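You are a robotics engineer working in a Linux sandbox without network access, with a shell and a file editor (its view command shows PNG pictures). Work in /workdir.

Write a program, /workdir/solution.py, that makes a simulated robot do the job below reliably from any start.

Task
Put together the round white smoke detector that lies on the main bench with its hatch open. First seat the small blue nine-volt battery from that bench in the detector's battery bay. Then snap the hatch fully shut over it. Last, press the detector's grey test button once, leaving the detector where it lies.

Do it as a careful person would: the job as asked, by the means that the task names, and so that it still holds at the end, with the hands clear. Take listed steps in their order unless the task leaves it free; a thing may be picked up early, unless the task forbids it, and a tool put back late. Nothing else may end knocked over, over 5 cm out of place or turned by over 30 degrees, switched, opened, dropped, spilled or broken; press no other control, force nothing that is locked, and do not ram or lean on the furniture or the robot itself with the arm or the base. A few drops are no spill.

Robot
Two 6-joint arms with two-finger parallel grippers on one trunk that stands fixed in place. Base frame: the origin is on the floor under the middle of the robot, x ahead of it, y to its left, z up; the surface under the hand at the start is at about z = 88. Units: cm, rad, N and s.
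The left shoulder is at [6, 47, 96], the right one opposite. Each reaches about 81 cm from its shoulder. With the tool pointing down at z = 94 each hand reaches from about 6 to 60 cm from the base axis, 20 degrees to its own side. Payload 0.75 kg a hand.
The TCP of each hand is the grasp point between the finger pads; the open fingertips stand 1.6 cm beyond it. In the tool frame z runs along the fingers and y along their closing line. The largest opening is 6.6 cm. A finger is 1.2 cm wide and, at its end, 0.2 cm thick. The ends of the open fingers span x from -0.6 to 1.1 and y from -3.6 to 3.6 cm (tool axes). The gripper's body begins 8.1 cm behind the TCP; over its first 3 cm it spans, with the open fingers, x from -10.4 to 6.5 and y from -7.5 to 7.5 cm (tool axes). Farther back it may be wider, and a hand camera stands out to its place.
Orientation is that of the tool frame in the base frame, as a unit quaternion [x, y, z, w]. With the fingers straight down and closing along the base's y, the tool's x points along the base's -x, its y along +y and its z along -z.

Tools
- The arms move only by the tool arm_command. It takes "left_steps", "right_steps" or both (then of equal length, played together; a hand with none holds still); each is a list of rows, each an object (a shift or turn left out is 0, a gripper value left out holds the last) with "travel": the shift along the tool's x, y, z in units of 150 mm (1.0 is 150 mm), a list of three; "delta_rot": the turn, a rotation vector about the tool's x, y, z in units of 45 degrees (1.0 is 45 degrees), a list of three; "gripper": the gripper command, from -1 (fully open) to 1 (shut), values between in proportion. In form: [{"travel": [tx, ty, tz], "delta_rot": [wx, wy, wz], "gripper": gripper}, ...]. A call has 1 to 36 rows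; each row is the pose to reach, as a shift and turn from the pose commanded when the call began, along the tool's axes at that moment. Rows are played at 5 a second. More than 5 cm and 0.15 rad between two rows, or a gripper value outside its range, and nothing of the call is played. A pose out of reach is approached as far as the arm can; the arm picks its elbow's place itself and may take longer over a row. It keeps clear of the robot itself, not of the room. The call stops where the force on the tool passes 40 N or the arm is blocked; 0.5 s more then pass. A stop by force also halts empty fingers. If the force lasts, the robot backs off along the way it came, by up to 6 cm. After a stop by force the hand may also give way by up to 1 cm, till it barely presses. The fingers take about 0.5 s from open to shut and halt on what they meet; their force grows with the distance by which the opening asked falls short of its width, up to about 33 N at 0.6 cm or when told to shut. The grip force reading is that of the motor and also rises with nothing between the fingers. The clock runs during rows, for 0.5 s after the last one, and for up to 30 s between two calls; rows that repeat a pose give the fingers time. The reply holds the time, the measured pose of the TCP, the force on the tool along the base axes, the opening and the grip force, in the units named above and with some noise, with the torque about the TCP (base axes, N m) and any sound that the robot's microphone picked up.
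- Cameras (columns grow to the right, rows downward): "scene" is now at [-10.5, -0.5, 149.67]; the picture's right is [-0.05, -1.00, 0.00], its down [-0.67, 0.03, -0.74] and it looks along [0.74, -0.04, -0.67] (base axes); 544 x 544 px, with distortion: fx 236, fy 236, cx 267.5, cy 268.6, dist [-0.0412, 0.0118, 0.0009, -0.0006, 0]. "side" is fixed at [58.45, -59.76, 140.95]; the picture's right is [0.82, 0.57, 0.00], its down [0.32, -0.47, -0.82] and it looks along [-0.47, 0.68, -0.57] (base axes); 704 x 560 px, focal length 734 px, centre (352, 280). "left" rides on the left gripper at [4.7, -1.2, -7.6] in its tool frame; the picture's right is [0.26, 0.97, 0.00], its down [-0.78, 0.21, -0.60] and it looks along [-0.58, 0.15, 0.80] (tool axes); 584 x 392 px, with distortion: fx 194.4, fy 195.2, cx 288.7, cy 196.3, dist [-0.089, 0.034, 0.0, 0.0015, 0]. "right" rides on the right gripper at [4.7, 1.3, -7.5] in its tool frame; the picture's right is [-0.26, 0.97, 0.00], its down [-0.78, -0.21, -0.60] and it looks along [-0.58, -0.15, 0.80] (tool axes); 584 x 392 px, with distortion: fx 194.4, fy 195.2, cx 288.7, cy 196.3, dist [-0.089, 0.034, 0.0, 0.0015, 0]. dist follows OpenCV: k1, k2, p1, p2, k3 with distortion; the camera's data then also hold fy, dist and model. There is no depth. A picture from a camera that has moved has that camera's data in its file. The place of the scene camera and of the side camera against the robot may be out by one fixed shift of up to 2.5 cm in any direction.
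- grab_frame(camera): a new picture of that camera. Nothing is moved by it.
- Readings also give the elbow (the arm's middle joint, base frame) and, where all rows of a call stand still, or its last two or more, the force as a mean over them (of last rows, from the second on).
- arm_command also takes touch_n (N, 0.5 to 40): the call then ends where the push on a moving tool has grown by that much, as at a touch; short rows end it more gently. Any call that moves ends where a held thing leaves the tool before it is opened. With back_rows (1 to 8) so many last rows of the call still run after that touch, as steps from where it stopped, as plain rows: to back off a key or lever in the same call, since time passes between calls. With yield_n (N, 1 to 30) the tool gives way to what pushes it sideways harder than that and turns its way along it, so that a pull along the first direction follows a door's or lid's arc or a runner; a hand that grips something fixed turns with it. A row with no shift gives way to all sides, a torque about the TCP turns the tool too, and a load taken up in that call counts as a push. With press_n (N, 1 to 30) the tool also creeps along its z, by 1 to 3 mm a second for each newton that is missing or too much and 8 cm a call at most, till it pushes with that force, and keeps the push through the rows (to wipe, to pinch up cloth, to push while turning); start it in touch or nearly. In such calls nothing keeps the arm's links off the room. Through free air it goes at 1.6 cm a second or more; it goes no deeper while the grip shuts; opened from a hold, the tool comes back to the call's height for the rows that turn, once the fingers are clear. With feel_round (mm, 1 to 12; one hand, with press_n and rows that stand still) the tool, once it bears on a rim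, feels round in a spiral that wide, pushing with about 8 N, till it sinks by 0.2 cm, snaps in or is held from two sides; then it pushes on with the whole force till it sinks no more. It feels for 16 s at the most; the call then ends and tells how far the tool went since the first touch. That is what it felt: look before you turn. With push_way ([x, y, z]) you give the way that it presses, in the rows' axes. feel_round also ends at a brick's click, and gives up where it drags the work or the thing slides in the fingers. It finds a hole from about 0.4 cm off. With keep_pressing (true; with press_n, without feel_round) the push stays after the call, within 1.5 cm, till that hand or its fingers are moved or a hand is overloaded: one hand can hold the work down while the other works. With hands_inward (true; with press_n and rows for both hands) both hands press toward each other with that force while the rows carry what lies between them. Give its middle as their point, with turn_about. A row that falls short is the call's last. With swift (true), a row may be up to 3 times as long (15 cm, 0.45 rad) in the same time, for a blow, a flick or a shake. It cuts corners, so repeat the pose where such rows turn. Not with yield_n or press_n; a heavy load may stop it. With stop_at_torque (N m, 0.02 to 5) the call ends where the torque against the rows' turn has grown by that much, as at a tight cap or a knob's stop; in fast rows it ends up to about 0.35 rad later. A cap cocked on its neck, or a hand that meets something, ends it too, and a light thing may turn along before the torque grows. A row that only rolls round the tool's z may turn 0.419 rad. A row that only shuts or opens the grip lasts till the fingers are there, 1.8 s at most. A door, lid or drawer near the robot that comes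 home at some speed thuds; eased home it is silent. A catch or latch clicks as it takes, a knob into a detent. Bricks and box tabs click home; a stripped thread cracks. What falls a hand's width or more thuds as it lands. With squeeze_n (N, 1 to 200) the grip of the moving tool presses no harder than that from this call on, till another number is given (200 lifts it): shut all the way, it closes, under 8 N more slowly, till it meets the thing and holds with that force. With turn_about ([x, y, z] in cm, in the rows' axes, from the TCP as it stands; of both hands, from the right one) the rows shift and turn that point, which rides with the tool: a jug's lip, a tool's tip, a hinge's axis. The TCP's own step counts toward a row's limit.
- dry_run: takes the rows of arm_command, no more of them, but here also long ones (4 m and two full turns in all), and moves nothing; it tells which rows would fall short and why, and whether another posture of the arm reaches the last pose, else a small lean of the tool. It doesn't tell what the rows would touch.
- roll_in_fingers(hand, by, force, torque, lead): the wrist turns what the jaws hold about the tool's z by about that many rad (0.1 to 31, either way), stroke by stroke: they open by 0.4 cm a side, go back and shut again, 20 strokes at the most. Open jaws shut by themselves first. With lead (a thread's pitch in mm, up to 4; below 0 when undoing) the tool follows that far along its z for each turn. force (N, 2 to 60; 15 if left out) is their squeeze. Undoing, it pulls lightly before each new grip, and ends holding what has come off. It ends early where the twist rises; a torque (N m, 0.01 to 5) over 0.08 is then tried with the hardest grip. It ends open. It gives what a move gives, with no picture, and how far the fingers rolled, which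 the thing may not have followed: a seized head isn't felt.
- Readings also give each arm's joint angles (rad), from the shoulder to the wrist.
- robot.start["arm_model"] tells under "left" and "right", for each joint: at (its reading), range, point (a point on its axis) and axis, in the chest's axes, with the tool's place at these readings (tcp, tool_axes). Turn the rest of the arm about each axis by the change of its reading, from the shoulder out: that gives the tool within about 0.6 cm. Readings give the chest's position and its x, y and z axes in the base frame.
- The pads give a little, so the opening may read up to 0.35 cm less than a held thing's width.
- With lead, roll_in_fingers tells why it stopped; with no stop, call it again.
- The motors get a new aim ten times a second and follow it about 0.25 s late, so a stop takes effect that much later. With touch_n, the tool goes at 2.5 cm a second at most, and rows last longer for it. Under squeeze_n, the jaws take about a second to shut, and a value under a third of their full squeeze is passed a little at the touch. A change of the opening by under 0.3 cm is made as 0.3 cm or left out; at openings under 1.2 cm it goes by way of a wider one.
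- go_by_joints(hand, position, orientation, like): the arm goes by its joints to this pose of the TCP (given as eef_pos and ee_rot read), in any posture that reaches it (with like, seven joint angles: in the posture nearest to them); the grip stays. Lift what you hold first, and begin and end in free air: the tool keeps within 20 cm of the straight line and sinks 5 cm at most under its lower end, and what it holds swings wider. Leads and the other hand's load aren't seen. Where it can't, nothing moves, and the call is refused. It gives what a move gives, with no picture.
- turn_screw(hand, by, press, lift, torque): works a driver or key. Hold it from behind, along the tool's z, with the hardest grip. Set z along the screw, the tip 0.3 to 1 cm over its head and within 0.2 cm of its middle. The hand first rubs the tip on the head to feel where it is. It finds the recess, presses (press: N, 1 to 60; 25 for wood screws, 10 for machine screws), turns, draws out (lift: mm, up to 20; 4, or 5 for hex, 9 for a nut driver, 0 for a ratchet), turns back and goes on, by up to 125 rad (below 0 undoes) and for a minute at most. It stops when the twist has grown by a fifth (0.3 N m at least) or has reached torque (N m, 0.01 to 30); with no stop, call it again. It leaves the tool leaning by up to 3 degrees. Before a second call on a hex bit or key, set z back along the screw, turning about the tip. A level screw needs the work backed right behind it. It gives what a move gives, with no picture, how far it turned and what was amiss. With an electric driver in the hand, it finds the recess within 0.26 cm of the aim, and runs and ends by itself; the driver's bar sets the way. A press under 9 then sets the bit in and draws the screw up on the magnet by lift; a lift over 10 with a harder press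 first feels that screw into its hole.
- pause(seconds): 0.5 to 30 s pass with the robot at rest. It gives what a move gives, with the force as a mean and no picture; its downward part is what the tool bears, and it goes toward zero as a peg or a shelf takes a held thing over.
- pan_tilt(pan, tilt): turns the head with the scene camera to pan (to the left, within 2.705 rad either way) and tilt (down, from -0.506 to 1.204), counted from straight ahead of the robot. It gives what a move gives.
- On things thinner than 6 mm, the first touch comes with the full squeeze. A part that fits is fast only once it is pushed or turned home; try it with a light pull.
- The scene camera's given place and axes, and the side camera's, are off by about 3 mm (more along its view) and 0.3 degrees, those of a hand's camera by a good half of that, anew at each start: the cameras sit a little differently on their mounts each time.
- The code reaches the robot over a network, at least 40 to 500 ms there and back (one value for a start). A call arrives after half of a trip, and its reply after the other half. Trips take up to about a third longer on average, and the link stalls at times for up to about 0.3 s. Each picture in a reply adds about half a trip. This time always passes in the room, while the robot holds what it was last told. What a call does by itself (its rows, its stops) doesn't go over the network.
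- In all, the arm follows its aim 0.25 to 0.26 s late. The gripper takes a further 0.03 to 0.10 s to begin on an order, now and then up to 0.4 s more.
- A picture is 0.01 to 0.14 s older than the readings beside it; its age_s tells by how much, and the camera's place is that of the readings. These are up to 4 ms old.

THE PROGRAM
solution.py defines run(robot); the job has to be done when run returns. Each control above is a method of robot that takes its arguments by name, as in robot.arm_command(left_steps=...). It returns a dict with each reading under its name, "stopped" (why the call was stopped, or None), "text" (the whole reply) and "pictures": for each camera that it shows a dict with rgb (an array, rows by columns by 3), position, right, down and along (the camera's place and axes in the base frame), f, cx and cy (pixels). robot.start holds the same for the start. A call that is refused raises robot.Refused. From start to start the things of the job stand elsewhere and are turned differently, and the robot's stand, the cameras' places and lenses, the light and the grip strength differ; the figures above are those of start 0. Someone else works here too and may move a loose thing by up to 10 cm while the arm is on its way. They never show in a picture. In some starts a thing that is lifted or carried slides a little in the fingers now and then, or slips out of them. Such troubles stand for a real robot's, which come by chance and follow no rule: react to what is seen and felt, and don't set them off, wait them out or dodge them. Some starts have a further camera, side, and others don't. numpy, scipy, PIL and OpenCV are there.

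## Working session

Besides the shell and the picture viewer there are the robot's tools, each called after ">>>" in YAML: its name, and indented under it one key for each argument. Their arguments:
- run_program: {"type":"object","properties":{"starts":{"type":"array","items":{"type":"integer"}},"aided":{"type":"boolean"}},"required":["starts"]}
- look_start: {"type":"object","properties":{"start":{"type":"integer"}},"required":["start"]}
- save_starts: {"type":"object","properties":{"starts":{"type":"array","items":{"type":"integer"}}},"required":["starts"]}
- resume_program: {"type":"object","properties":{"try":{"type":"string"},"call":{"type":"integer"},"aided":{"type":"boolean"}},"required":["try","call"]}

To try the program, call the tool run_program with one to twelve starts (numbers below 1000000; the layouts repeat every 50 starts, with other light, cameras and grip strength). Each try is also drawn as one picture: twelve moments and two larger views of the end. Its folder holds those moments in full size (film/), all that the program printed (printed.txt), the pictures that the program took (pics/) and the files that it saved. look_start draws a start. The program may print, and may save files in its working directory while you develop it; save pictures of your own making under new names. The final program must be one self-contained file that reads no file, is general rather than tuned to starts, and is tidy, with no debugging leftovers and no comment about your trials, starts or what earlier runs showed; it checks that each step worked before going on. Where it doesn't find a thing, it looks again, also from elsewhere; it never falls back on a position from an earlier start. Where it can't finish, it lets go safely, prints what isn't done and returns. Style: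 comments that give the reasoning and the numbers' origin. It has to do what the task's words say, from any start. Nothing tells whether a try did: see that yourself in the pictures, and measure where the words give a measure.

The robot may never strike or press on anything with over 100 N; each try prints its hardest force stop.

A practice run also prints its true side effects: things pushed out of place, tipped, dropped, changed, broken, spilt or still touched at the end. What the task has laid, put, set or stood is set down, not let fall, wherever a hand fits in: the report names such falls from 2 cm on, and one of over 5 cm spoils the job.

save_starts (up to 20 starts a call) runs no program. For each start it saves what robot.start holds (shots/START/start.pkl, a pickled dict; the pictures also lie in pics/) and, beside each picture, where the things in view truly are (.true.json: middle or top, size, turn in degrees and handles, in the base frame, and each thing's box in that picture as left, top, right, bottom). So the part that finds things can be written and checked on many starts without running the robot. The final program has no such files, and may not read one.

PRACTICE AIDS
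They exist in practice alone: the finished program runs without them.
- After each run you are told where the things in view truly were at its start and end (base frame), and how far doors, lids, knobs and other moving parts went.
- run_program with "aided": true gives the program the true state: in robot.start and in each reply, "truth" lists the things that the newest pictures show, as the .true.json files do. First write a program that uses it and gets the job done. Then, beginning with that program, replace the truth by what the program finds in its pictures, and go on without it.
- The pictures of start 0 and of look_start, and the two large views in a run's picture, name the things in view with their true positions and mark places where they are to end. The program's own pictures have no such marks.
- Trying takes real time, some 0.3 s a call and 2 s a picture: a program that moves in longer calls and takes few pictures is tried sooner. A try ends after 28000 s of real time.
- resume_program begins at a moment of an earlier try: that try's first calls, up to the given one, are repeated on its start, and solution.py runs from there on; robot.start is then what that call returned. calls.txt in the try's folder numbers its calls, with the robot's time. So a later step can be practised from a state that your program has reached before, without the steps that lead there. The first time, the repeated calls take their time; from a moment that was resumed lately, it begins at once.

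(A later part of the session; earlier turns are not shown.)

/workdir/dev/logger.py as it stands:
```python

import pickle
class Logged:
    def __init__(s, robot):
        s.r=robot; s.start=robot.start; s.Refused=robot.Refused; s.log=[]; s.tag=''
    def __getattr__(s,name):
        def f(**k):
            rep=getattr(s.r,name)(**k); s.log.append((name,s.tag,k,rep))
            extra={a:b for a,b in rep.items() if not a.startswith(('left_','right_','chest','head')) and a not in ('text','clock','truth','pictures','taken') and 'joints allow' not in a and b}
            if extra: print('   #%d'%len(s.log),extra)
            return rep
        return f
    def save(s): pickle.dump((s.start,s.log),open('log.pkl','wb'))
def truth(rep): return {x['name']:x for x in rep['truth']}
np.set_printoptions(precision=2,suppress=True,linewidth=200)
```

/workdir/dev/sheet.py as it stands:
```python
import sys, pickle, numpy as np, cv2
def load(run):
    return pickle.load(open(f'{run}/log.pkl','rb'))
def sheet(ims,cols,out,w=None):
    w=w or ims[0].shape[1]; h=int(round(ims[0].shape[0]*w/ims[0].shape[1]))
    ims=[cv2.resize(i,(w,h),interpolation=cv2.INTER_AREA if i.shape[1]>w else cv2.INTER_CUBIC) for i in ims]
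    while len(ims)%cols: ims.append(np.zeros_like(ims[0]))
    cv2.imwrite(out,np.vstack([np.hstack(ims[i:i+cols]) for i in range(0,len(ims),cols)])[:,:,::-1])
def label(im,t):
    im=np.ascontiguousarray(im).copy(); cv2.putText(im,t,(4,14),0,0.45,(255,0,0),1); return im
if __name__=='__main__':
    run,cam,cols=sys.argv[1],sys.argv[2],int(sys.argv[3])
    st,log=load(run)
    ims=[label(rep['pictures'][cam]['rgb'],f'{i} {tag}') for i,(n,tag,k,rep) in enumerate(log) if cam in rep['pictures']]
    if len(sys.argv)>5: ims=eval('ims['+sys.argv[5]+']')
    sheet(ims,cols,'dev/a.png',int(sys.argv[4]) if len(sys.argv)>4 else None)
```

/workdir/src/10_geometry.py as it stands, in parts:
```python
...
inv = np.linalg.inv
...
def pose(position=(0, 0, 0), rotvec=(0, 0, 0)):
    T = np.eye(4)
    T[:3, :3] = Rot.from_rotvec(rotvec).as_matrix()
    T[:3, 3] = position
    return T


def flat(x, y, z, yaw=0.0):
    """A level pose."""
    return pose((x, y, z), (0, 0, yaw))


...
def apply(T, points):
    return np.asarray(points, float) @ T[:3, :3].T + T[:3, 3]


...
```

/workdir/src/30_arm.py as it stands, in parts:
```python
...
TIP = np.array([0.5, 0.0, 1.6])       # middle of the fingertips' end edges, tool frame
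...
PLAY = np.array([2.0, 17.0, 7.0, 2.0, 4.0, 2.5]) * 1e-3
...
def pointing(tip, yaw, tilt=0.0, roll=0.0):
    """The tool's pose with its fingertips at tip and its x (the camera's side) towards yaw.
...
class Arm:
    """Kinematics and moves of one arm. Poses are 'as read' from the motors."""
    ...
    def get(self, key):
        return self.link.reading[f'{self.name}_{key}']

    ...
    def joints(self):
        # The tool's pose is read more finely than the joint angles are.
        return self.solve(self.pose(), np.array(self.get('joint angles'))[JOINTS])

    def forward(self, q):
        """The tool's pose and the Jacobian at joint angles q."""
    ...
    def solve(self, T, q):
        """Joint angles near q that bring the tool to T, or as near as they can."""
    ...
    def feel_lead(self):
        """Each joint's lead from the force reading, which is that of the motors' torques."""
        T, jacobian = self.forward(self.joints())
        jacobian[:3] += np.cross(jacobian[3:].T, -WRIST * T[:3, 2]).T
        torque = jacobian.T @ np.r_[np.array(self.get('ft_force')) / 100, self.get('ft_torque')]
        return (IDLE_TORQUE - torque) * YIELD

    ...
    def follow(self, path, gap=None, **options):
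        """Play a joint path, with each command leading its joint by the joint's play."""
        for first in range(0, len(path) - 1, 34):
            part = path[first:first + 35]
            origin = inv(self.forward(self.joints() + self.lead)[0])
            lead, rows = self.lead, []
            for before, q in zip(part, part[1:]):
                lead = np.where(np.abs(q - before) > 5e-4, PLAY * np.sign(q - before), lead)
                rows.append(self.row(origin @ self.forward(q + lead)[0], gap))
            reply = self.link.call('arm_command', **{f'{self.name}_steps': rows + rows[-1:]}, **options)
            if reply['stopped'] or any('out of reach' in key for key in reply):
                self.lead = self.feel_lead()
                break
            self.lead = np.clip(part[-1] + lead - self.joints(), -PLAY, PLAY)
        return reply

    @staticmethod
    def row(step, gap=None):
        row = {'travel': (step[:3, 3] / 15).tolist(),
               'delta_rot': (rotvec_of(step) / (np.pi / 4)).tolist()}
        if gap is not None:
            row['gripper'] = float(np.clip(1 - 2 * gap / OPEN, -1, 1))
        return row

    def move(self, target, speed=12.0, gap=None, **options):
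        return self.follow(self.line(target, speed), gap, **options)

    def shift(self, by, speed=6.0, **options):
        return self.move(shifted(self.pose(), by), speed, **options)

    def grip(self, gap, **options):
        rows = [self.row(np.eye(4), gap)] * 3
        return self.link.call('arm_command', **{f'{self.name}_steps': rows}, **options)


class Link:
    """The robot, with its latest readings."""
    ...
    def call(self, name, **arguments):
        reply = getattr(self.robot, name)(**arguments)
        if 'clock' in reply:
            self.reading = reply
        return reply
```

View /workdir/start0/pics/000_side.png

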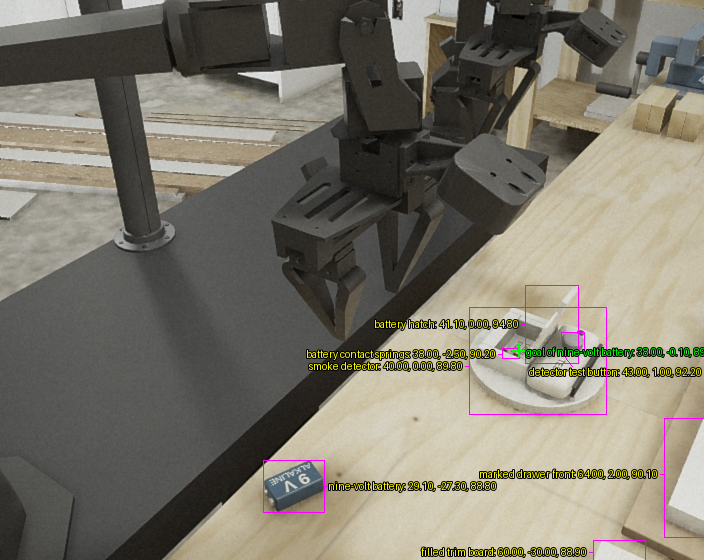

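```bash
cd /workdir && python3 dev/sheet.py runs/007_start14 left 3 584 "0:12" && cat shots/0/pics/000_scene.true.json | python3 -c "
import json,sys
d=json.load(sys.stdin)
for x in (d if isinstance(d,list) else d.get('things',d)): print(x)"
```

```text
{'name': 'nine-volt battery', 'centre': [29.1, -27.3, 88.8], 'size': [4.8, 2.6, 1.7], 'yaw': -115.0, 'tilt': 0, 'foot_top_z': [88.0, 89.7], 'box': [344, 316, 362, 329]}
{'name': 'detector battery bay', 'top': [38.0, -0.1, 89.2], 'size': [5.3, 3.0], 'yaw': -90.0}
{'name': 'battery hatch', 'centre': [41.1, 0.0, 94.8], 'handles': [[42.0, 0.0, 97.7]], 'moves': 'turns', 'axis': [0.0, 1.0, 0.0], 'pivot': [40.3, 0.0, 91.7], 'now': 105.0, 'shut_open': [0.0, 105.0], 'box': [247, 273, 274, 293]}
{'name': 'detector test button', 'centre': [43.0, 1.0, 92.2], 'handles': [[43.0, 1.0, 92.7]], 'moves': 'slides', 'axis': [0.0, 0.0, -1.0], 'now': -0.0, 'shut_open': [0.0, 0.4]}
{'name': 'battery contact springs', 'centre': [38.0, -2.5, 90.2], 'moves': 'slides', 'axis': [0.0, -1.0, 0.0], 'now': -0.0, 'shut_open': [0.0, 0.5]}
{'name': 'smoke detector', 'centre': [40.0, 0.0, 89.8], 'size': [14.0, 14.0, 3.6], 'yaw': -90.0, 'tilt': 0, 'foot_top_z': [88.0, 91.6], 'box': [240, 284, 283, 317]}
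{'name': 'filled trim board', 'centre': [60.0, -30.0, 88.9], 'size': [24.0, 13.0, 1.8], 'yaw': -88.0, 'tilt': 0, 'foot_top_z': [88.0, 89.8], 'box': [302, 245, 371, 272]}
{'name': 'mitred return piece', 'centre': [57.0, -50.0, 88.9], 'size': [5.0, 7.0, 1.8], 'yaw': -90.0, 'tilt': 0, 'foot_top_z': [88.0, 89.8], 'box': [379, 253, 398, 269]}
{'name': 'marked drawer front', 'centre': [64.0, 2.0, 90.1], 'size': [30.0, 15.0, 1.8], 'yaw': -90.0, 'tilt': 0, 'foot_top_z': [89.2, 91.0], 'box': [217, 238, 295, 266]}
```

View /workdir/dev/a.png

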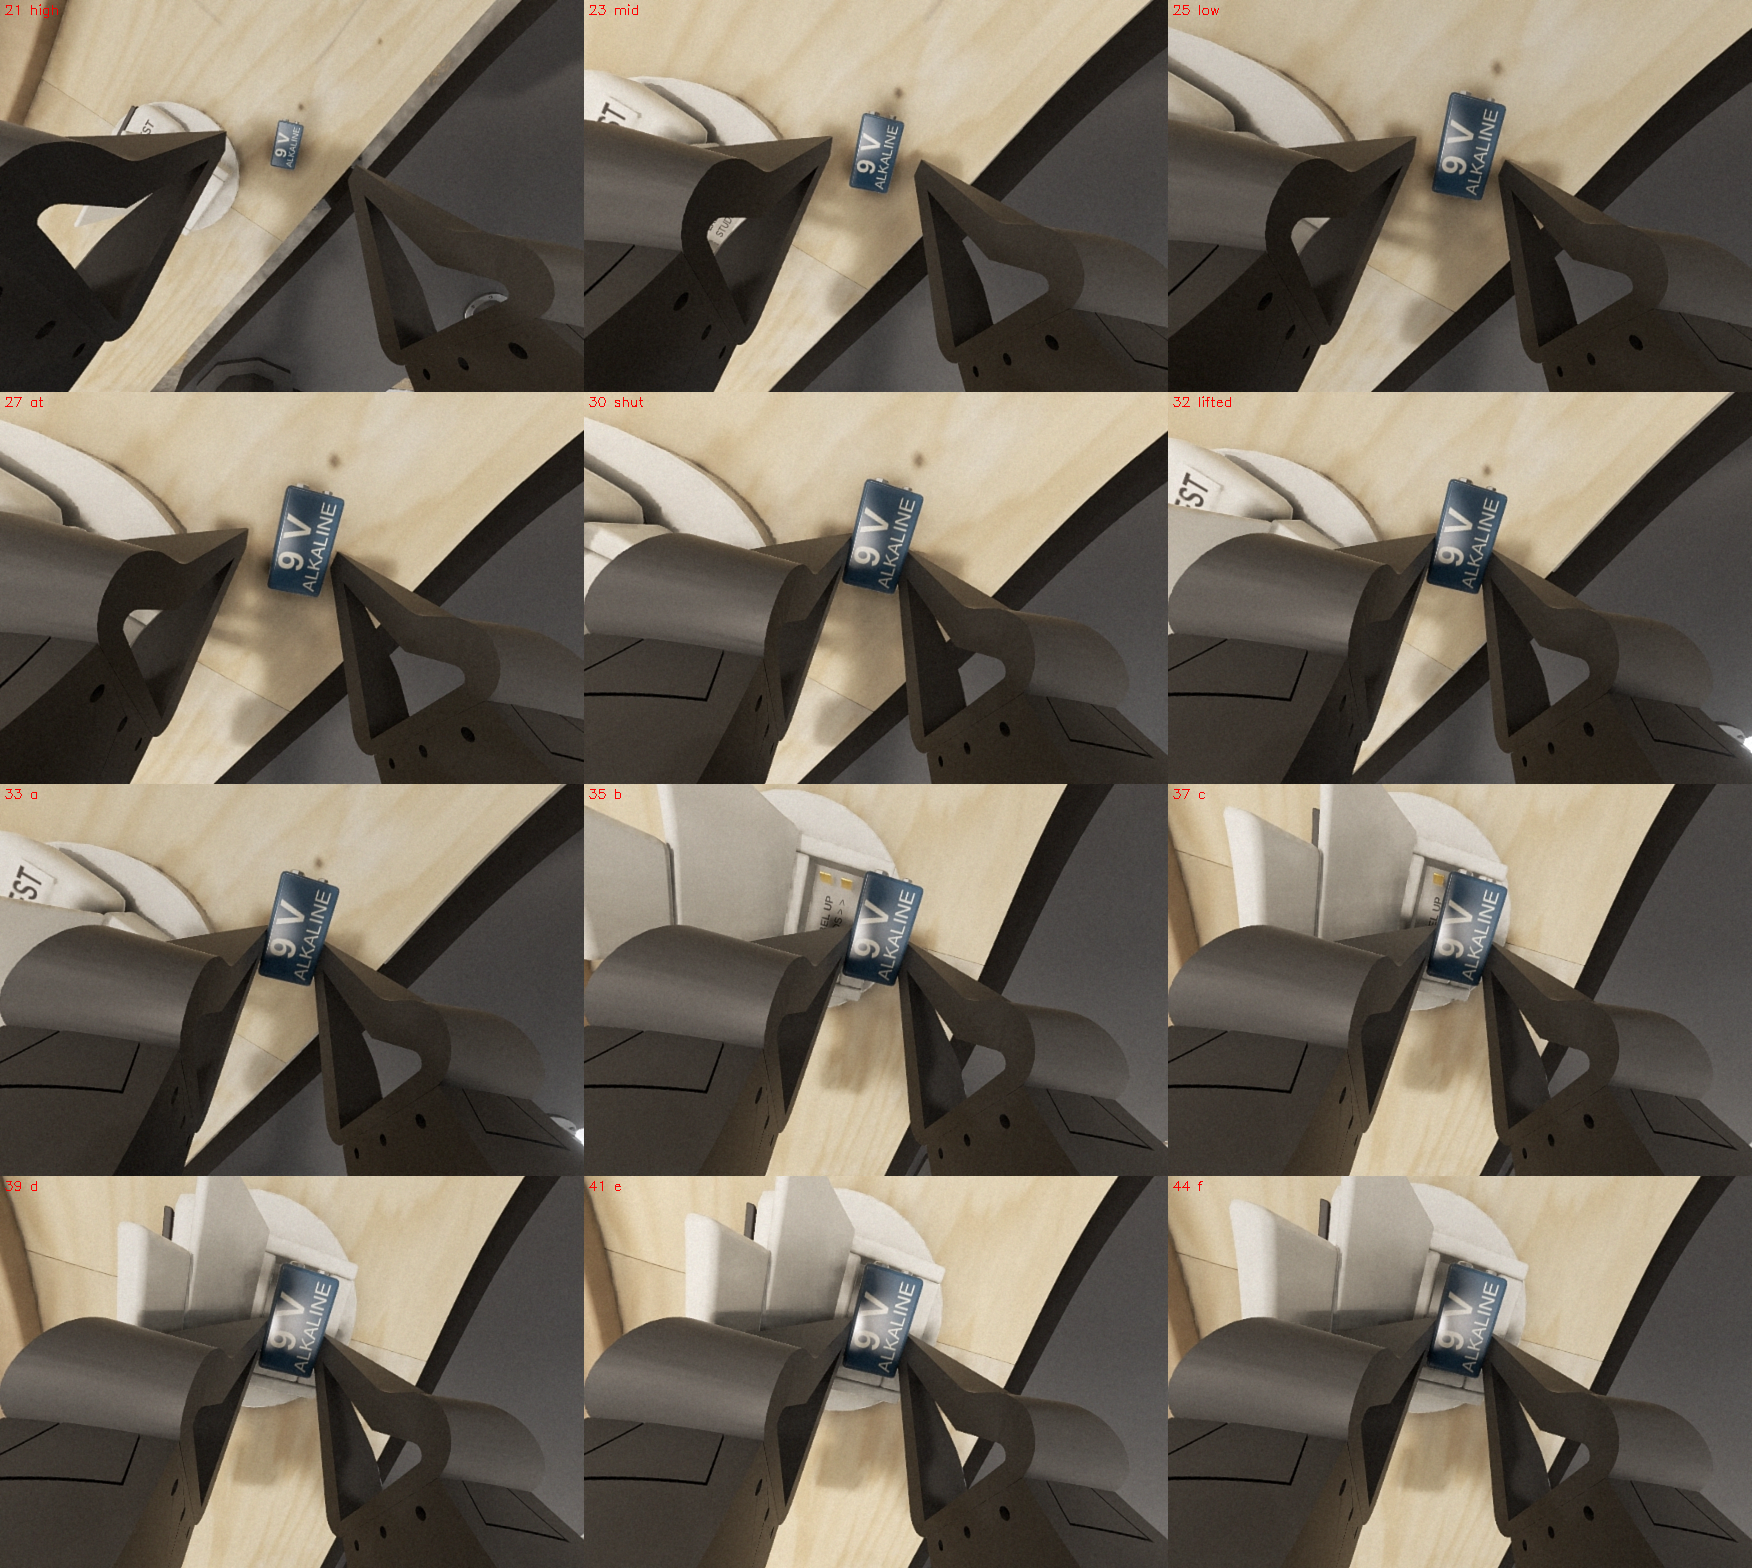

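```bash
cd /workdir && cat > dev/lag.py <<'EOF'
import sys,pickle
exec(open('src/10_geometry.py').read()); exec(open('src/30_arm.py').read())
np.set_printoptions(precision=2,suppress=True,linewidth=220)
st,log=pickle.load(open(sys.argv[1]+'/log.pkl','rb'))
class R: start=st
L=Link(R); 
for h in sys.argv[2:]:
    L.reading=st; a=Arm(L,h); C=a.pose(); print(h,C[:3,3],a.get('ee_rot'),a.feel_lead()*1e3)
    C[:3,:3]=np.diag([-1,1,-1]); q0=a.joints()
    C=a.forward(q0+a.feel_lead())[0]; print(C)
    for i,(n,tag,k,rep) in enumerate(log):
        if 'clock' in rep: L.reading=rep
        if n=='arm_command' and h+'_steps' in k:
            r=k[h+'_steps'][-1]; C=C@pose(np.array(r['travel'])*15,np.array(r['delta_rot'])*np.pi/4)
            q=a.joints(); c=a.solve(C,q)
            print(i,len(k[h+'_steps']),'t',rep['clock'],'tip',apply(a.pose(),TIP),'dq',np.round((q-q0)*1e3).astype(int),'lag',np.round((c-q)*1e3,1),'feel',np.round(a.feel_lead()*1e3,1),rep['stopped']); q0=q
EOF
python3 dev/lag.py runs/007_start14 right left; head -30 runs/007_start14/printed.txt | cut -c1-200
```

```text
right [ 27.97  -7.54 108.24] [-0.001, 1.0, -0.006, -0.003] [ 0.22  1.57 -0.45  0.   -0.22 -0.  ]
[[ -1.    -0.    -0.01  27.98]
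 [ -0.     1.    -0.01  -7.51]
 [  0.01  -0.01  -1.   108.18]
 [  0.     0.     0.     1.  ]]
1 16 t 6.4 tip [ 34.27 -13.84  99.58] dq [ -196   -71   344     5  -283 -1417] lag [ -0.6 -18.6   4.   -5.1  -1.3  -0.2] feel [  0.3 -16.7   5.9   0.   -2.4  -0. ] None
3 4 t 8.9 tip [ 34.43 -13.89  93.89] dq [  -1   32  145   -4 -177    1] lag [  1.2  11.8  14.2  -5.7 -10.8   4.5] feel [ 2.3 16.9  6.1 -0.  -2.7 -0. ] None
5 4 t 11.6 tip [ 34.28 -13.87  90.61] dq [  3  29  70   0 -99   1] lag [ 1.  12.4 12.3 -6.3 -7.9  5.1] feel [ 1.  15.8  6.3 -0.  -2.8 -0. ] None
7 4 t 14.1 tip [ 34.22 -13.95  88.5 ] dq [  0  22  40   0 -63   1] lag [ 0.4 15.4  7.3 -7.  -5.9  4.2] feel [-1.3 15.4  5.9 -0.  -2.7 -0. ] None
9 3 t 16.7 tip [ 34.24 -13.97  88.44] dq [ 0  0  2 -3 -4  0] lag [-0.1 15.6  4.8 -4.4 -2.2  4.3] feel [-1.6 25.6  4.6 -0.   1.2  0. ] None
11 3 t 19.1 tip [ 34.16 -14.03  90.01] dq [  0 -17 -30   0  55   5] lag [ -0.3 -25.2  -6.8  -4.5   3.9  -0.5] feel [  1.5 -19.7  -9.1  -0.    2.4  -0. ] None
13 9 t 22.7 tip [32.01 -0.28 90.96] dq [ 204  348 -621   -4  264 -581] lag [  1.6  21.1 -22.5   0.1   7.5  -5.4] feel [-0.3 20.  -5.9 -0.   2.4 -0. ] None
15 5 t 25.4 tip [32.2   0.27 88.77] dq [  1  40   1   2 -39  -6] lag [  0.8   4.   25.    3.9 -19.1  -3.7] feel [-0.4 15.5  5.1  0.  -2.6  0. ] None
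16 3 t 27.2 tip [32.11  0.16 88.12] dq [  0   0  22   0 -20   0] lag [ 0.5  4.1  2.8  3.8  1.  -4.1] feel [ 1.6 11.7  4.6  0.  -2.5  0. ] None
17 11 t 30.5 tip [32.06  0.29 99.67] dq [   2   86 -550    1  475   -4] lag [-1.7  4.2  5.   3.  -2.3 -1.2] feel [ 0.9 22.8  1.3  0.   2.6 -0. ] None
19 20 t 36.3 tip [ 26.04 -31.89 105.75] dq [ -450 -1169  1448    14  -294  1560] lag [  5.6  -6.5  -1.6 -11.7  13.7  13.4] feel [ -0.9 -10.6   6.3  -0.    2.2   0. ] None
left [ 30.08  18.75 111.21] [0.0, 1.0, 0.004, -0.004] [ 1.53  4.04  0.35 -0.   -0.29 -0.  ]
[[ -1.     0.    -0.01  30.08]
 [  0.     1.     0.01  18.67]
 [  0.01   0.01  -1.   111.05]
 [  0.     0.     0.     1.  ]]
0 7 t 2.2 tip [ 25.9   30.14 106.13] dq [-176 -379  524    2 -161 -171] lag [ 4.9 -4.   3.7 -4.1 -4.3 -3.4] feel [ -2.4 -12.6   5.8   0.   -2.3  -0. ] None
20 30 t 43.6 tip [ 32.54   0.1  100.13] dq [ 363  685 -592    8 -421 2363] lag [ 2.4  6.8 -1.8  8.9 -7.6 -0.5] feel [-0.7 17.4 -4.3  0.  -1.9  0. ] None
22 5 t 46.3 tip [32.46 -0.1  92.14] dq [   1   49  195   10 -251   -2] lag [  3.2   5.8  17.4   8.3 -11.2  -3.9] feel [ 0.1 20.   6.2  0.  -2.3  0. ] None
24 3 t 48.7 tip [32.12  0.35 89.15] dq [  2  21  69   1 -81   1] lag [ 1.5 12.7 13.3  7.8 -6.1 -4.2] feel [-2.3 17.   6.2 -0.  -2.3 -0. ] None
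26 2 t 50.8 tip [32.34  0.4  88.75] dq [ -4   2  15   1 -27  -7] lag [  2.3  -6.7  18.6   6.4 -15.3   2.3] feel [-1.3  3.2  6.5  0.  -2.3  0. ] None
29 3 t 54.2 tip [32.31  0.45 88.66] dq [-2 -1  5  6 -4 -3] lag [  4.1  -5.8  13.9   0.3 -11.4   4.8] feel [-1.2  3.2  3.9  0.  -2.8  0. ] None
31 5 t 57.0 tip [32.14  0.67 92.15] dq [  3 -35 -73 -10 133  12] lag [  0.7 -25.5  -7.9   6.8  -1.1  -2.2] feel [  1.3 -24.   -9.4  -0.    1.9  -0. ] None
34 14 t 62.2 tip [35.12  9.59 93.22] dq [-243 -150  196  234   37 -767] lag [ -4.  -28.    6.1   2.8   9.4  -3.8] feel [ -2.  -19.    5.4   0.    0.5   0. ] None
36 4 t 64.7 tip [36.71  9.97 93.2 ] dq [-35  29 -43  11  26 -35] lag [-4.  10.7 -8.8  2.9  4.1 -5.6] feel [-1.7 14.7 -8.2  0.   2.4 -0. ] None
38 3 t 67.0 tip [37.8   9.92 92.97] dq [-21  33 -40  14  20 -21] lag [-0.  10.9 -7.5 -3.9 -0.2 -2.2] feel [-1.  17.6 -7.5  0.   2.3  0. ] None
40 2 t 69.2 tip [37.94  9.82 92.63] dq [  1   5   5   0 -16   0] lag [ -0.6  15.6   2.9   2.2   4.1 -10.4] feel [ 1.2 16.5  5.6  0.  -2.3 -0. ] None
42 2 t 71.3 tip [37.8   9.86 92.27] dq [ -2   6   3   8   2 -32] lag [ -4.   14.8 -12.9  -1.1   7.3  -0.1] feel [-0.5 17.3 -7.2  0.   2.4 -0. ] None
45 2 t 74.2 tip [37.98  9.79 92.  ] dq [-1  6  0  0 -9  8] lag [ 1.4 11.7  8.  -4.6 -4.5  7.5] feel [-1.7 15.7  5.5  0.  -2.   0. ] None
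47 2 t 76.4 tip [38.02  9.73 91.92] dq [-2  1  3  9 -7 -3] lag [-2.  15.9 13.3 -7.1 -6.3  0.8] feel [-1.  32.6 15.2  0.  -3.1 -0. ] None
49 2 t 78.5 tip [38.06  9.69 91.91] dq [ -1  -6  12   6 -18  -2] lag [-1.5 23.  17.1 -5.5 -4.8 -3. ] feel [-0.3 42.3 17.8  0.  -4.3  0. ] None
52 3 t 82.7 tip [38.06  9.67 91.92] dq [-1 -1  1  3 -2 -2] lag [-1.  23.6 15.8 -8.5 -2.7 -0.7] feel [ 0.1  5.1  0.1 -0.  -1.5 -0. ] None
54 4 t 85.3 tip [37.87  9.92 93.88] dq [ -1 -13 -54 -16  92  25] lag [  1.1 -27.6  -3.6  -9.   -2.8   9.8] feel [ -0.6 -18.4  -9.   -0.    2.2   0. ] None
56 3 t 88.0 tip [38.06  9.99 94.04] dq [  0  -2  -3 -10  -1  10] lag [  1.3 -25.4  -0.7   0.6  -2.1   0. ] feel [  0.3 -20.1  -3.5  -0.   -2.1  -0. ] None
58 2 t 90.2 tip [37.91  8.73 93.42] dq [ 20  21  -6   9 -35 -16] lag [  2.8  13.9   0.3   7.7 -11.5 -13.1] feel [ 1.1 21.7 -6.7  0.  -2.2  0. ] None
60 2 t 92.3 tip [37.93  8.51 93.39] dq [  0   3  -1   9  -6 -12] lag [  2.7  15.1  22.7   0.6 -16.8  -5.2] feel [ 1.4 27.9  8.8  0.  -2.6  0. ] None
62 2 t 94.4 tip [38.05  8.35 93.35] dq [ -1   0   4   6 -15 -10] lag [  3.4  19.2  26.2   0.7 -13.3  -4.1] feel [ 1.5 41.3 13.7  0.  -2.6  0. ] None
64 2 t 96.6 tip [38.15  8.16 93.34] dq [ -1   2   1  10 -10 -12] lag [  4.9  21.8  32.8  -3.3 -17.6  -1.2] feel [ 1.3 45.3 16.1  0.  -2.9  0. ] None
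66 2 t 98.9 tip [38.22  8.05 93.34] dq [  0  -2   5   5 -13  -3] lag [  5.   27.9  34.8  -2.  -15.6  -7.3] feel [ 3.2 55.  21.1  0.  -3.4  0. ] None
68 2 t 101.0 tip [38.28  8.03 93.34] dq [ -1  -3   7   3 -11  -4] lag [  5.7  35.3  35.5   0.2 -17.4  -7.4] feel [ 4.9 59.9 22.4  0.  -3.  -0. ] None
70 2 t 103.2 tip [38.37  7.94 93.33] dq [ -3  -2   8  12 -15 -11] lag [  8.5  42.1  34.8  -8.6 -13.4  -0.5] feel [ 4.7 75.4 27.3  0.  -3.1  0. ] None
72 2 t 105.4 tip [38.46  7.89 93.32] dq [  0  -3   7   3 -14  -2] lag [  8.8  49.2  35.9  -4.6 -14.8  -8.7] feel [ 6.  82.2 29.3  0.  -3.4  0. ] None
74 2 t 107.6 tip [38.56  7.85 93.32] dq [ -1  -1   4   3 -11  -3] lag [  9.4  55.   39.   -4.4 -18.2 -10.9] feel [ 6.4 88.1 29.8  0.  -3.   0. ] None
76 2 t 109.7 tip [38.66  7.75 93.31] dq [ -1  -5  13  11 -24 -16] lag [ 10.7  64.4  33.1 -12.2  -5.2   0.3] feel [ 7.1 93.8 34.1  0.  -3.   0. ] None
78 5 t 112.4 tip [37.84  8.23 94.3 ] dq [  6  -2 -47 -30 108  40] lag [  6.2  -4.7 -11.9  -8.8   1.5   8.5] feel [ 2.2 -0.8 -7.8 -0.   2.  -0. ] None
79 3 t 114.2 tip [37.88  8.21 94.39] dq [ 1 -1 -2 -3  0  2] lag [  5.7  -4.  -10.   -6.2   1.3   6.5] feel [ 2.7  0.6 -6.9 -0.   1.6  0. ] None
#3 high bat [34.3, -13.9, 88.8] -110.0 0 det [40.0, 10.0, 89.8] -90.0 hatch 105.0 spr -0.0 tip [ 25.89  30.17 106.06] F [7.2, -7.4, 5.8] gap 6.6 6.6
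#5 mid bat [34.3, -13.9, 88.8] -110.0 0 det [40.0, 10.0, 89.8] -90.0 hatch 105.0 spr -0.0 tip [ 25.87  30.2  106.05] F [7.3, -6.3, 3.1] gap 6.6 5.01
#7 low bat [34.3, -13.9, 88.8] -110.0 0 det [40.0, 10.0, 89.8] -90.0 hatch 105.0 spr -0.0 tip [ 25.86  30.22 106.04] F [5.8, -6.0, 3.2] gap 6.6 5.01
#9 at bat [34.3, -13.9, 88.8] -110.0 0 det [40.0, 10.0, 89.8] -90.0 hatch 105.0 spr -0.0 tip [ 25.85  30.26 106.06] F [5.3, -5.4, 3.3] gap 6.6 5.01
#11 shut bat [34.6, -14.0, 88.9] -107.0 1 det [40.0, 10.0, 89.8] -90.0 hatch 105.0 spr -0.0 tip [ 25.84  30.27 106.06] F [5.2, -4.4, 1.8] gap 6.6 2.5
#13 lifted bat [34.6, -14.0, 90.5] -107.0 1 det [40.0, 10.0, 89.8] -90.0 hatch 105.0 spr -0.0 tip [ 25.84  30.28 106.06] F [4.2, -4.5, 1.8] gap 6.6 2.5
#15 carried bat [32.2, -0.3, 91.5] -63.0 1 det [40.0, 10.0, 89.8] -90.0 hatch 105.0 spr -0.0 tip [ 25.83  30.29 106.07] F [3.7, -3.9, 0.6] gap 6.6 2.5
#19 put bat [32.3, 0.3, 88.8] -63.0 0 det [40.0, 10.0, 89.8] -90.0 hatch 105.0 spr -0.0 tip [ 25.82  30.31 106.09] F [4.7, -3.9, 2.1] gap 6.6 4.49
#22 high bat [32.3, 0.3, 88.8] -63.0 0 det [40.0, 10.0, 89.8] -90.0 hatch 105.0 spr -0.0 tip [ 32.54   0.1  100.13] F [-7.3, 12.3, -2.9] gap 6.6 4.49
#24 mid bat [32.3, 0.3, 88.8] -63.0 0 det [40.0, 10.0, 89.8] -90.0 hatch 105.0 spr -0.0 tip [32.46 -0.1  92.14] F [1.8, -3.0, 6.8] gap 4.5 4.49
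#26 low bat [32.3, 0.3, 88.8] -63.0 0 det [40.0, 10.0, 89.8] -90.0 hatch 105.0 spr -0.0 tip [32.12  0.35 89.15] F [1.3, -5.0, 6.1] gap 4.5 4.49
#28 at bat [32.3, 0.3, 88.8] -63.0 0 det [40.0, 10.0, 89.8] -90.0 hatch 105.0 spr -0.0 tip [32.34  0.4  88.75] F [5.3, -10.6, 3.5] gap 4.5 4.49
#29  bat [32.3, 0.3, 88.8] -63.0 0 det [40.0, 10.0, 89.8] -90.0 hatch 105.0 spr -0.0 tip [32.34  0.4  88.75] F [5.3, -10.6, 3.5] gap 4.5 4.49
#31 shut bat [32.7, 0.4, 88.9] -65.0 0 det [40.0, 10.0, 89.8] -90.0 hatch 105.0 spr -0.0 tip [32.31  0.45 88.66] F [3.4, -7.0, 2.5] gap 2.5 4.49
#33 lifted bat [32.5, 0.5, 92.4] -66.0 1 det [40.0, 10.0, 89.8] -90.0 hatch 105.0 spr -0.0 tip [32.14  0.67 92.15] F [-0.3, 1.9, -10.6] gap 2.5 4.49
#34 a bat [32.5, 0.5, 92.4] -66.0 1 det [40.0, 10.0, 89.8] -90.0 hatch 105.0 spr -0.0 tip [32.14  0.67 92.15] F [-0.3, 1.9, -10.6] gap 2.5 4.49
#36 b bat [35.2, 9.3, 93.5] -90.0 1 det [40.0, 10.0, 89.8] -90.0 hatch 105.0 spr -0.0 tip [35.12  9.59 93.22] F [12.0, -14.3, -0.9] gap 2.5 4.49
#38 c bat [36.8, 9.7, 93.5] -90.0 1 det [40.0, 10.0, 89.8] -90.0 hatch 105.0 spr -0.0 tip [36.71  9.97 93.2 ] F [-13.1, 11.0, -4.3] gap 2.5 4.49
#40 d bat [37.9, 9.7, 93.3] -90.0 2 det [40.0, 10.0, 89.8] -90.0 hatch 105.0 spr -0.0 tip [37.8   9.92 92.97] F [-13.6, 11.6, -3.4] gap 2.5 4.49
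#42 e bat [38.0, 9.6, 92.9] -89.0 1 det [40.2, 10.0, 89.8] -91.0 hatch 105.0 spr -0.0 tip [37.94  9.82 92.63] F [3.1, -1.8, 6.1] gap 2.5 4.49
#44  bat [37.9, 9.6, 92.6] -91.0 1 det [40.2, 10.0, 89.8] -92.0 hatch 105.0 spr -0.0 tip [37.8   9.86 92.27] F [-13.1, 11.3, -3.0] gap 2.5 4.49
#45 f bat [37.9, 9.6, 92.6] -91.0 1 det [40.2, 10.0, 89.8] -92.0 hatch 105.0 spr -0.0 tip [37.8   9.86 92.27] F [-13.1, 11.3, -3.0] gap 2.5 4.49
#47 g bat [38.0, 9.5, 92.3] -90.0 1 det [40.3, 10.1, 89.8] -93.0 hatch 105.0 spr -0.0 tip [37.98  9.79 92.  ] F [2.3, -3.0, 5.7] gap 2.5 4.49
#49 h bat [38.1, 9.5, 92.2] -90.0 2 det [40.4, 10.0, 89.8] -93.0 hatch 105.0 spr -0.0 tip [38.02  9.73 91.92] F [7.7, -7.8, 14.6] gap 2.5 4.49
#51 i bat [38.1, 9.4, 92.2] -89.0 2 det [40.4, 10.0, 89.8] -93.0 hatch 105.0 spr -0.0 tip [38.06  9.69 91.91] F [7.8, -6.8, 18.0] gap 2.5 4.49
#52  bat [38.1, 9.4, 92.2] -89.0 2 det [40.4, 10.0, 89.8] -93.0 hatch 105.0 spr -0.0 tip [38.06  9.69 91.91] F [7.8, -6.8, 18.0] gap 2.5 4.49
#54 released bat [38.4, 9.6, 92.2] -90.0 6 det [41.2, 10.1, 89.8] -97.0 hatch 105.0 spr -0.0 tip [38.06  9.67 91.92] F [0.4, -0.2, 0.7] gap 3.29 4.49
#56 up bat [38.2, 9.6, 92.2] -87.0 6 det [41.2, 10.1, 89.8] -97.0 hatch 105.0 spr -0.0 tip [37.87  9.92 93.88] F [-2.7, 1.8, -10.0] gap 3.29 4.49
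#58 shut bat [38.2, 9.6, 92.2] -87.0 6 det [41.2, 10.1, 89.8] -97.0 hatch 105.0 spr -0.0 tip [38.06  9.99 94.04] F [5.4, -4.6, -4.9] gap 0.0 4.49
#60 over bat [38.2, 9.6, 92.2] -87.0 6 det [41.2, 10.1, 89.8] -97.0 hatch 105.0 spr -0.0 tip [37.91  8.73 93.42] F [-12.4, 12.9, -0.7] gap 0.0 4.49
```

```bash
cd /workdir && python3 - <<'EOF'
s=open('src/30_arm.py').read()
s=s.replace("""            reply = self.link.call('arm_command', **{f'{self.name}_steps': rows + rows[-1:]}, **options)
            if reply['stopped'] or any('out of reach' in key for key in reply):
                self.lead = self.feel_lead()
                break
            self.lead = np.clip(part[-1] + lead - self.joints(), -PLAY, PLAY)
        return reply
""","""            reply = self.send(rows + rows[-1:] * 2, **options)
            self.lead[3:] = lead[3:]
            if reply['stopped'] or any('out of reach' in key for key in reply):
                break
        return reply

    def send(self, rows, **options):
        reply = self.link.call('arm_command', **{f'{self.name}_steps': rows}, **options)
        self.lead[:3] = self.feel_lead()[:3]
        return reply
""")
s=s.replace("""        rows = [self.row(np.eye(4), gap)] * 3
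        return self.link.call('arm_command', **{f'{self.name}_steps': rows}, **options)
""","""        return self.send([self.row(np.eye(4), gap)] * 3, **options)
""")
s=s.replace("lead, rows = self.lead, []","lead, rows = self.lead.copy(), []")
open('src/30_arm.py','w').write(s)
EOF
cat > dev/t8.py <<'EOF'

def run(robot):
    rb=Logged(robot); L=Link(rb); A={h:Arm(L,h) for h in ('left','right')}; l,r=A['left'],A['right']; D=np.radians
    T=truth(robot.start)
    def pic(c,tag=''):
        rb.tag=tag; rep=L.call('grab_frame',camera=c); rb.tag=''; T.update(truth(rep))
        b=T['nine-volt battery']; d=T['smoke detector']
        print('#%d'%len(rb.log),tag,'bat',b['centre'],b['yaw'],b['tilt'],'det',d['centre'],d['yaw'],'hatch',T['battery hatch']['now'],'spr',T['battery contact springs']['now'],'tip',apply(l.pose(),TIP),'F',l.get('ft_force'),'gap',l.get('finger_gap'),r.get('finger_gap'))
        return np.array(b['centre']),D(b['yaw'])
    try:
        b=np.array(T['nine-volt battery']['centre']); y=D(T['nine-volt battery']['yaw']); det=np.array(T['smoke detector']['centre'])
        l.move(pointing((26,30,106),np.pi))
        g=y if np.cos(y-np.pi)>-.3 else y+np.pi
        r.move(pointing(b+[0,0,5],g),gap=5); b,y=pic('right','mid')
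        r.move(pointing(b+[0,0,-.1],g),4)
        r.grip(0)
        r.shift([0,0,2])
        s=np.r_[det[:2]+[-8,-10],b[2]]; g2=g-y+D(-110)
        r.move(pointing(s+[0,0,2],g2))
        r.move(pointing(s+[0,0,-.1],g2),3); r.grip(4.5); r.shift([0,0,12]); b,y=pic('right','put')
        r.move(pointing((26,-32,106),np.pi))
        t=D(25); y+=np.pi/2
        l.move(pointing(b+[0,0,12],y,t)); pic('left','high')
        l.move(pointing(b+[0,0,4],y,t)); pic('left','mid')
        l.move(pointing(b+[0,0,1.5],y,t),5); pic('left','low')
        l.move(pointing(b+[0,0,.2],y,t),3); pic('left','at'); pic('side')
        l.grip(0); pic('left','shut')
        l.shift([0,0,4.8]); b,y=pic('left','lifted')
        bay=np.array(T['detector battery bay']['top'])+[0,-.3,0]
        def to(p,tag,speed=4):
            b,y=pic('left',tag)
            l.move(flat(*p,D(-90))@inv(flat(*b,y))@l.pose(),speed)
        to(bay+[-2.5,0,4.4],'a',8); to(bay+[-1,0,4.2],'b'); to(bay+[0,0,4],'c'); to(bay+[0,0,3.6],'d'); to(bay+[0,0,3.5],'e'); pic('side')
        to(bay+[0,0,3.1],'f'); to(bay+[0,0,2.8],'g'); to(bay+[0,0,2.5],'h');to(bay+[0,0,2.2],'h'); pic('left','i'); pic('side')
        l.grip(5.3); pic('left','released'); l.shift([0,0,3]); pic('left','up')
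        l.grip(0); pic('left','shut')
    finally:
        rb.save()
EOF
cat src/10_geometry.py src/30_arm.py dev/logger.py dev/t8.py > solution.py
```

```text
(no output)
```

>>> run_program:
  starts: [14]
  aided: true

```text
start 14: the program crashed; ended at 38 s after 14 calls; force stops 0; side effects: none; picture: runs/008_start14/film.png
truly, at the start (base frame, cm): nine-volt battery middle [34.3, -13.9, 88.8], turned -110.0 degrees; detector battery bay top [38.0, 9.9, 89.2], turned -90.0 degrees; battery hatch middle [41.1, 10.0, 94.8], turned to 105.0 degrees (shut 0.0, open 105.0); detector test button middle [43.0, 11.0, 92.2], slid to -0.0 (shut 0.0, open 0.4); battery contact springs middle [38.0, 7.5, 90.2], slid to -0.0 (shut 0.0, open 0.5); smoke detector middle [40.0, 10.0, 89.8], turned -90.0 degrees; filled trim board middle [60.0, -20.0, 88.9], turned -88.0 degrees; marked drawer front middle [64.0, 12.0, 90.1], turned -90.0 degrees
truly, at the end (base frame, cm): nine-volt battery middle [40.4, -14.2, 88.8], turned -116.0 degrees; detector battery bay top [38.0, 9.9, 89.2], turned -90.0 degrees; battery hatch middle [41.1, 10.0, 94.8], turned to 105.0 degrees (shut 0.0, open 105.0); detector test button middle [43.0, 11.0, 92.2], slid to -0.0 (shut 0.0, open 0.4); battery contact springs middle [38.0, 7.5, 90.2], slid to -0.0 (shut 0.0, open 0.5); smoke detector middle [40.0, 10.0, 89.8], turned -90.0 degrees; filled trim board middle [60.0, -20.0, 88.9], turned -88.0 degrees; freshly filled sample board middle [35.0, -58.0, 88.9], turned -93.0 degrees; marked drawer front middle [64.0, 12.0, 90.1], turned -90.0 degrees; mitred return piece middle [57.0, -40.0, 88.9], turned -90.0 degrees; mitred return piece middle [57.0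, -47.5, 88.9], turned -85.0 degrees
truly, parts that move: battery hatch turns from 0 (shut) to 105 (open) degrees: 105 at the start, 105 to 105 on the way, 105 at the end; detector test button slides from 0 (shut) to 4 (open) mm: -0 at the start, -0 to -0 on the way, -0 at the end; battery contact springs slides from 0 (shut) to 5 (open) mm: -0 at the start, -0 to -0 on the way, -0 at the end
#3 mid bat [34.3, -13.9, 88.8] -110.0 0 det [40.0, 10.0, 89.8] -90.0 hatch 105.0 spr -0.0 tip [ 25.85  30.17 106.09] F [7.4, -8.6, 5.5] gap 6.6 5.01
#11 put bat [40.4, -14.2, 88.8] -116.0 0 det [40.0, 10.0, 89.8] -90.0 hatch 105.0 spr -0.0 tip [ 25.79  30.27 106.09] F [3.3, -3.6, 0.9] gap 6.6 4.47
Traceback (most recent call last):
  File "solution.py", line 267, in run
    l.move(pointing(b+[0,0,12],y,t)); pic('left','high')
    ~~~~~~^^^^^^^^^^^^^^^^^^^^^^^^^^
  File "solution.py", line 209, in move
    return self.follow(self.line(target, speed), gap, **options)
           ~~~~~~~~~~~^^^^^^^^^^^^^^^^^^^^^^^^^^^^^^^^^^^^^^^^^^
  File "solution.py", line 189, in follow
    reply = self.send(rows + rows[-1:] * 2, **options)
  File "solution.py", line 196, in send
    reply = self.link.call('arm_command', **{f'{self.name}_steps': rows}, **options)
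  File "solution.py", line 225, in call
    reply = getattr(self.robot, name)(**arguments)
  File "solution.py", line 237, in f
    rep=getattr(s.r,name)(**k); s.log.append((name,s.tag,k,rep))
Refused: row 2 steps farther than a row can; nothing moved
```

```bash
cd /workdir && python3 dev/lag.py runs/008_start14 right left; python3 - <<'EOF'
import pickle,numpy as np
st,log=pickle.load(open('/workdir/runs/008_start14/log.pkl','rb'))
for i,(n,tag,k,rep) in enumerate(log):
    print(i,n,rep.get('right_finger_gap'),rep.get('right_eef_pos'),rep.get('right_joint angles'),[ (x['centre'],x['yaw']) for x in rep.get('truth',[]) if x['name'].startswith('nine')])
EOF
```

```text
right [ 27.97  -7.54 108.24] [-0.001, 1.0, -0.006, -0.003] [ 0.22  1.57 -0.45  0.   -0.22 -0.  ]
[[ -1.    -0.    -0.01  27.98]
 [ -0.     1.    -0.01  -7.51]
 [  0.01  -0.01  -1.   108.18]
 [  0.     0.     0.     1.  ]]
1 17 t 6.9 tip [ 34.16 -13.79  93.41] dq [ -193   -36   501     3  -472 -1415] lag [-3.8 12.6  2.1 -5.1  2.4 -2.3] feel [-0.7 12.2  5.3 -0.  -3.  -0. ] None
3 8 t 10.2 tip [ 34.38 -14.04  88.62] dq [  -6   51   90   -4 -139   -2] lag [-1.1 12.8  8.1 -6.9 -3.7 -1. ] feel [-1.2 13.9  5.5 -0.  -2.7 -0. ] None
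4 3 t 12.0 tip [ 34.39 -14.13  88.35] dq [-1  3  5 -2 -6  0] lag [-0.2  9.7  3.2 -5.3  1.9 -0.7] feel [-2.2 12.7  6.3  0.  -2.5  0. ] None
5 4 t 13.8 tip [ 34.29 -14.38  90.41] dq [ -1 -27 -31  -2  66  -1] lag [  1.2 -16.8 -13.4  -3.3   1.1  -0.3] feel [ -1.4 -20.1  -8.7  -0.    2.5  -0. ] None
6 9 t 16.7 tip [32.04  0.19 90.5 ] dq [ 206  392 -669    3  267  202] lag [ 2.3  5.   4.2  0.9 -6.2  3. ] feel [ 0.8 20.8 -5.2  0.   2.9  0. ] None
7 6 t 19.0 tip [31.99  0.11 88.49] dq [  0  -1  69  -1 -74   1] lag [  0.4 -38.7  20.    2.7 -13.    1.8] feel [  0.7 -22.    4.2  -0.   -2.6   0. ] None
8 3 t 20.8 tip [31.96  0.17 88.48] dq [ 0 -4  7  2 -9  0] lag [  0.2 -35.2  13.2   0.9  -4.4   1.8] feel [  1.9 -18.6   1.8  -0.    1.8  -0. ] None
9 12 t 24.2 tip [ 31.83   0.05 100.78] dq [   2   69 -543   -2  475   -3] lag [-1.5  0.8 15.2  2.7 -8.3  4.6] feel [-0.5 20.3  0.6  0.   2.8 -0. ] None
11 16 t 29.1 tip [ 25.7  -32.26 106.17] dq [ -458 -1180  1458    22  -299   774] lag [ 9.1 -2.5 -2.7 -9.9  7.8 12. ] feel [-1.1 -9.3  6.4 -0.   2.5  0. ] None
left [ 30.08  18.75 111.21] [0.0, 1.0, 0.004, -0.004] [ 1.53  4.04  0.35 -0.   -0.29 -0.  ]
[[ -1.     0.    -0.01  30.08]
 [  0.     1.     0.01  18.67]
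 [  0.01   0.01  -1.   111.05]
 [  0.     0.     0.     1.  ]]
0 8 t 2.4 tip [ 25.87  30.09 106.13] dq [-174 -377  522    2 -159 -176] lag [ 2.5 -6.1  5.5 -3.8 -6.8  2.3] feel [ -2.6 -12.6   5.9   0.   -2.2  -0. ] None
12 36 t 37.5 tip [36.36 -3.93 98.5 ] dq [  434   974 -1014  -241  -235 -2697] lag [  2.9   1.9   7.8   2.6 -10.3  -2.7] feel [ 0.5 16.6 -2.1  0.  -0.5 -0. ] None
0 arm_command 6.6 [27.96, -7.55, 108.25] [1.063, 0.356, 0.0, 1.005, 0.0, 1.792, 1.059] [([34.3, -13.9, 88.8], -110.0)]
1 arm_command 5.01 [34.34, -13.32, 95.01] [0.869, 0.321, 0.0, 1.506, 0.003, 1.321, -0.354] [([34.3, -13.9, 88.8], -110.0)]
2 grab_frame None None None [([34.3, -13.9, 88.8], -110.0)]
3 arm_command 5.01 [34.56, -13.56, 90.22] [0.864, 0.372, 0.0, 1.595, -0.002, 1.182, -0.356] [([40.4, -14.2, 88.8], -116.0)]
4 arm_command 0.0 [34.57, -13.65, 89.95] [0.864, 0.374, 0.0, 1.602, -0.003, 1.175, -0.356] [([40.4, -14.2, 88.8], -116.0)]
5 arm_command 0.0 [34.48, -13.89, 92.0] [0.862, 0.347, 0.0, 1.571, -0.003, 1.243, -0.358] [([40.4, -14.2, 88.8], -116.0)]
6 arm_command 0.0 [32.21, 0.67, 92.1] [1.068, 0.74, 0.0, 0.901, -0.002, 1.51, -0.155] [([40.4, -14.2, 88.8], -116.0)]
7 arm_command 0.0 [32.16, 0.58, 90.09] [1.068, 0.74, 0.0, 0.969, -0.002, 1.436, -0.154] [([40.4, -14.2, 88.8], -116.0)]
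8 arm_command 4.47 [32.13, 0.63, 90.08] [1.07, 0.735, 0.0, 0.976, 0.0, 1.426, -0.154] [([40.4, -14.2, 88.8], -116.0)]
9 arm_command 4.47 [31.99, 0.52, 102.38] [1.07, 0.803, 0.0, 0.435, -0.002, 1.901, -0.157] [([40.4, -14.2, 88.8], -116.0)]
10 grab_frame None None None [([40.4, -14.2, 88.8], -116.0)]
11 arm_command 4.47 [26.19, -32.31, 107.77] [0.613, -0.375, 0.0, 1.892, 0.021, 1.602, 0.616] [([40.4, -14.2, 88.8], -116.0)]
12 arm_command 4.47 [26.09, -32.41, 107.69] [0.613, -0.379, 0.0, 1.895, 0.021, 1.604, 0.618] [([40.4, -14.2, 88.8], -116.0)]
```

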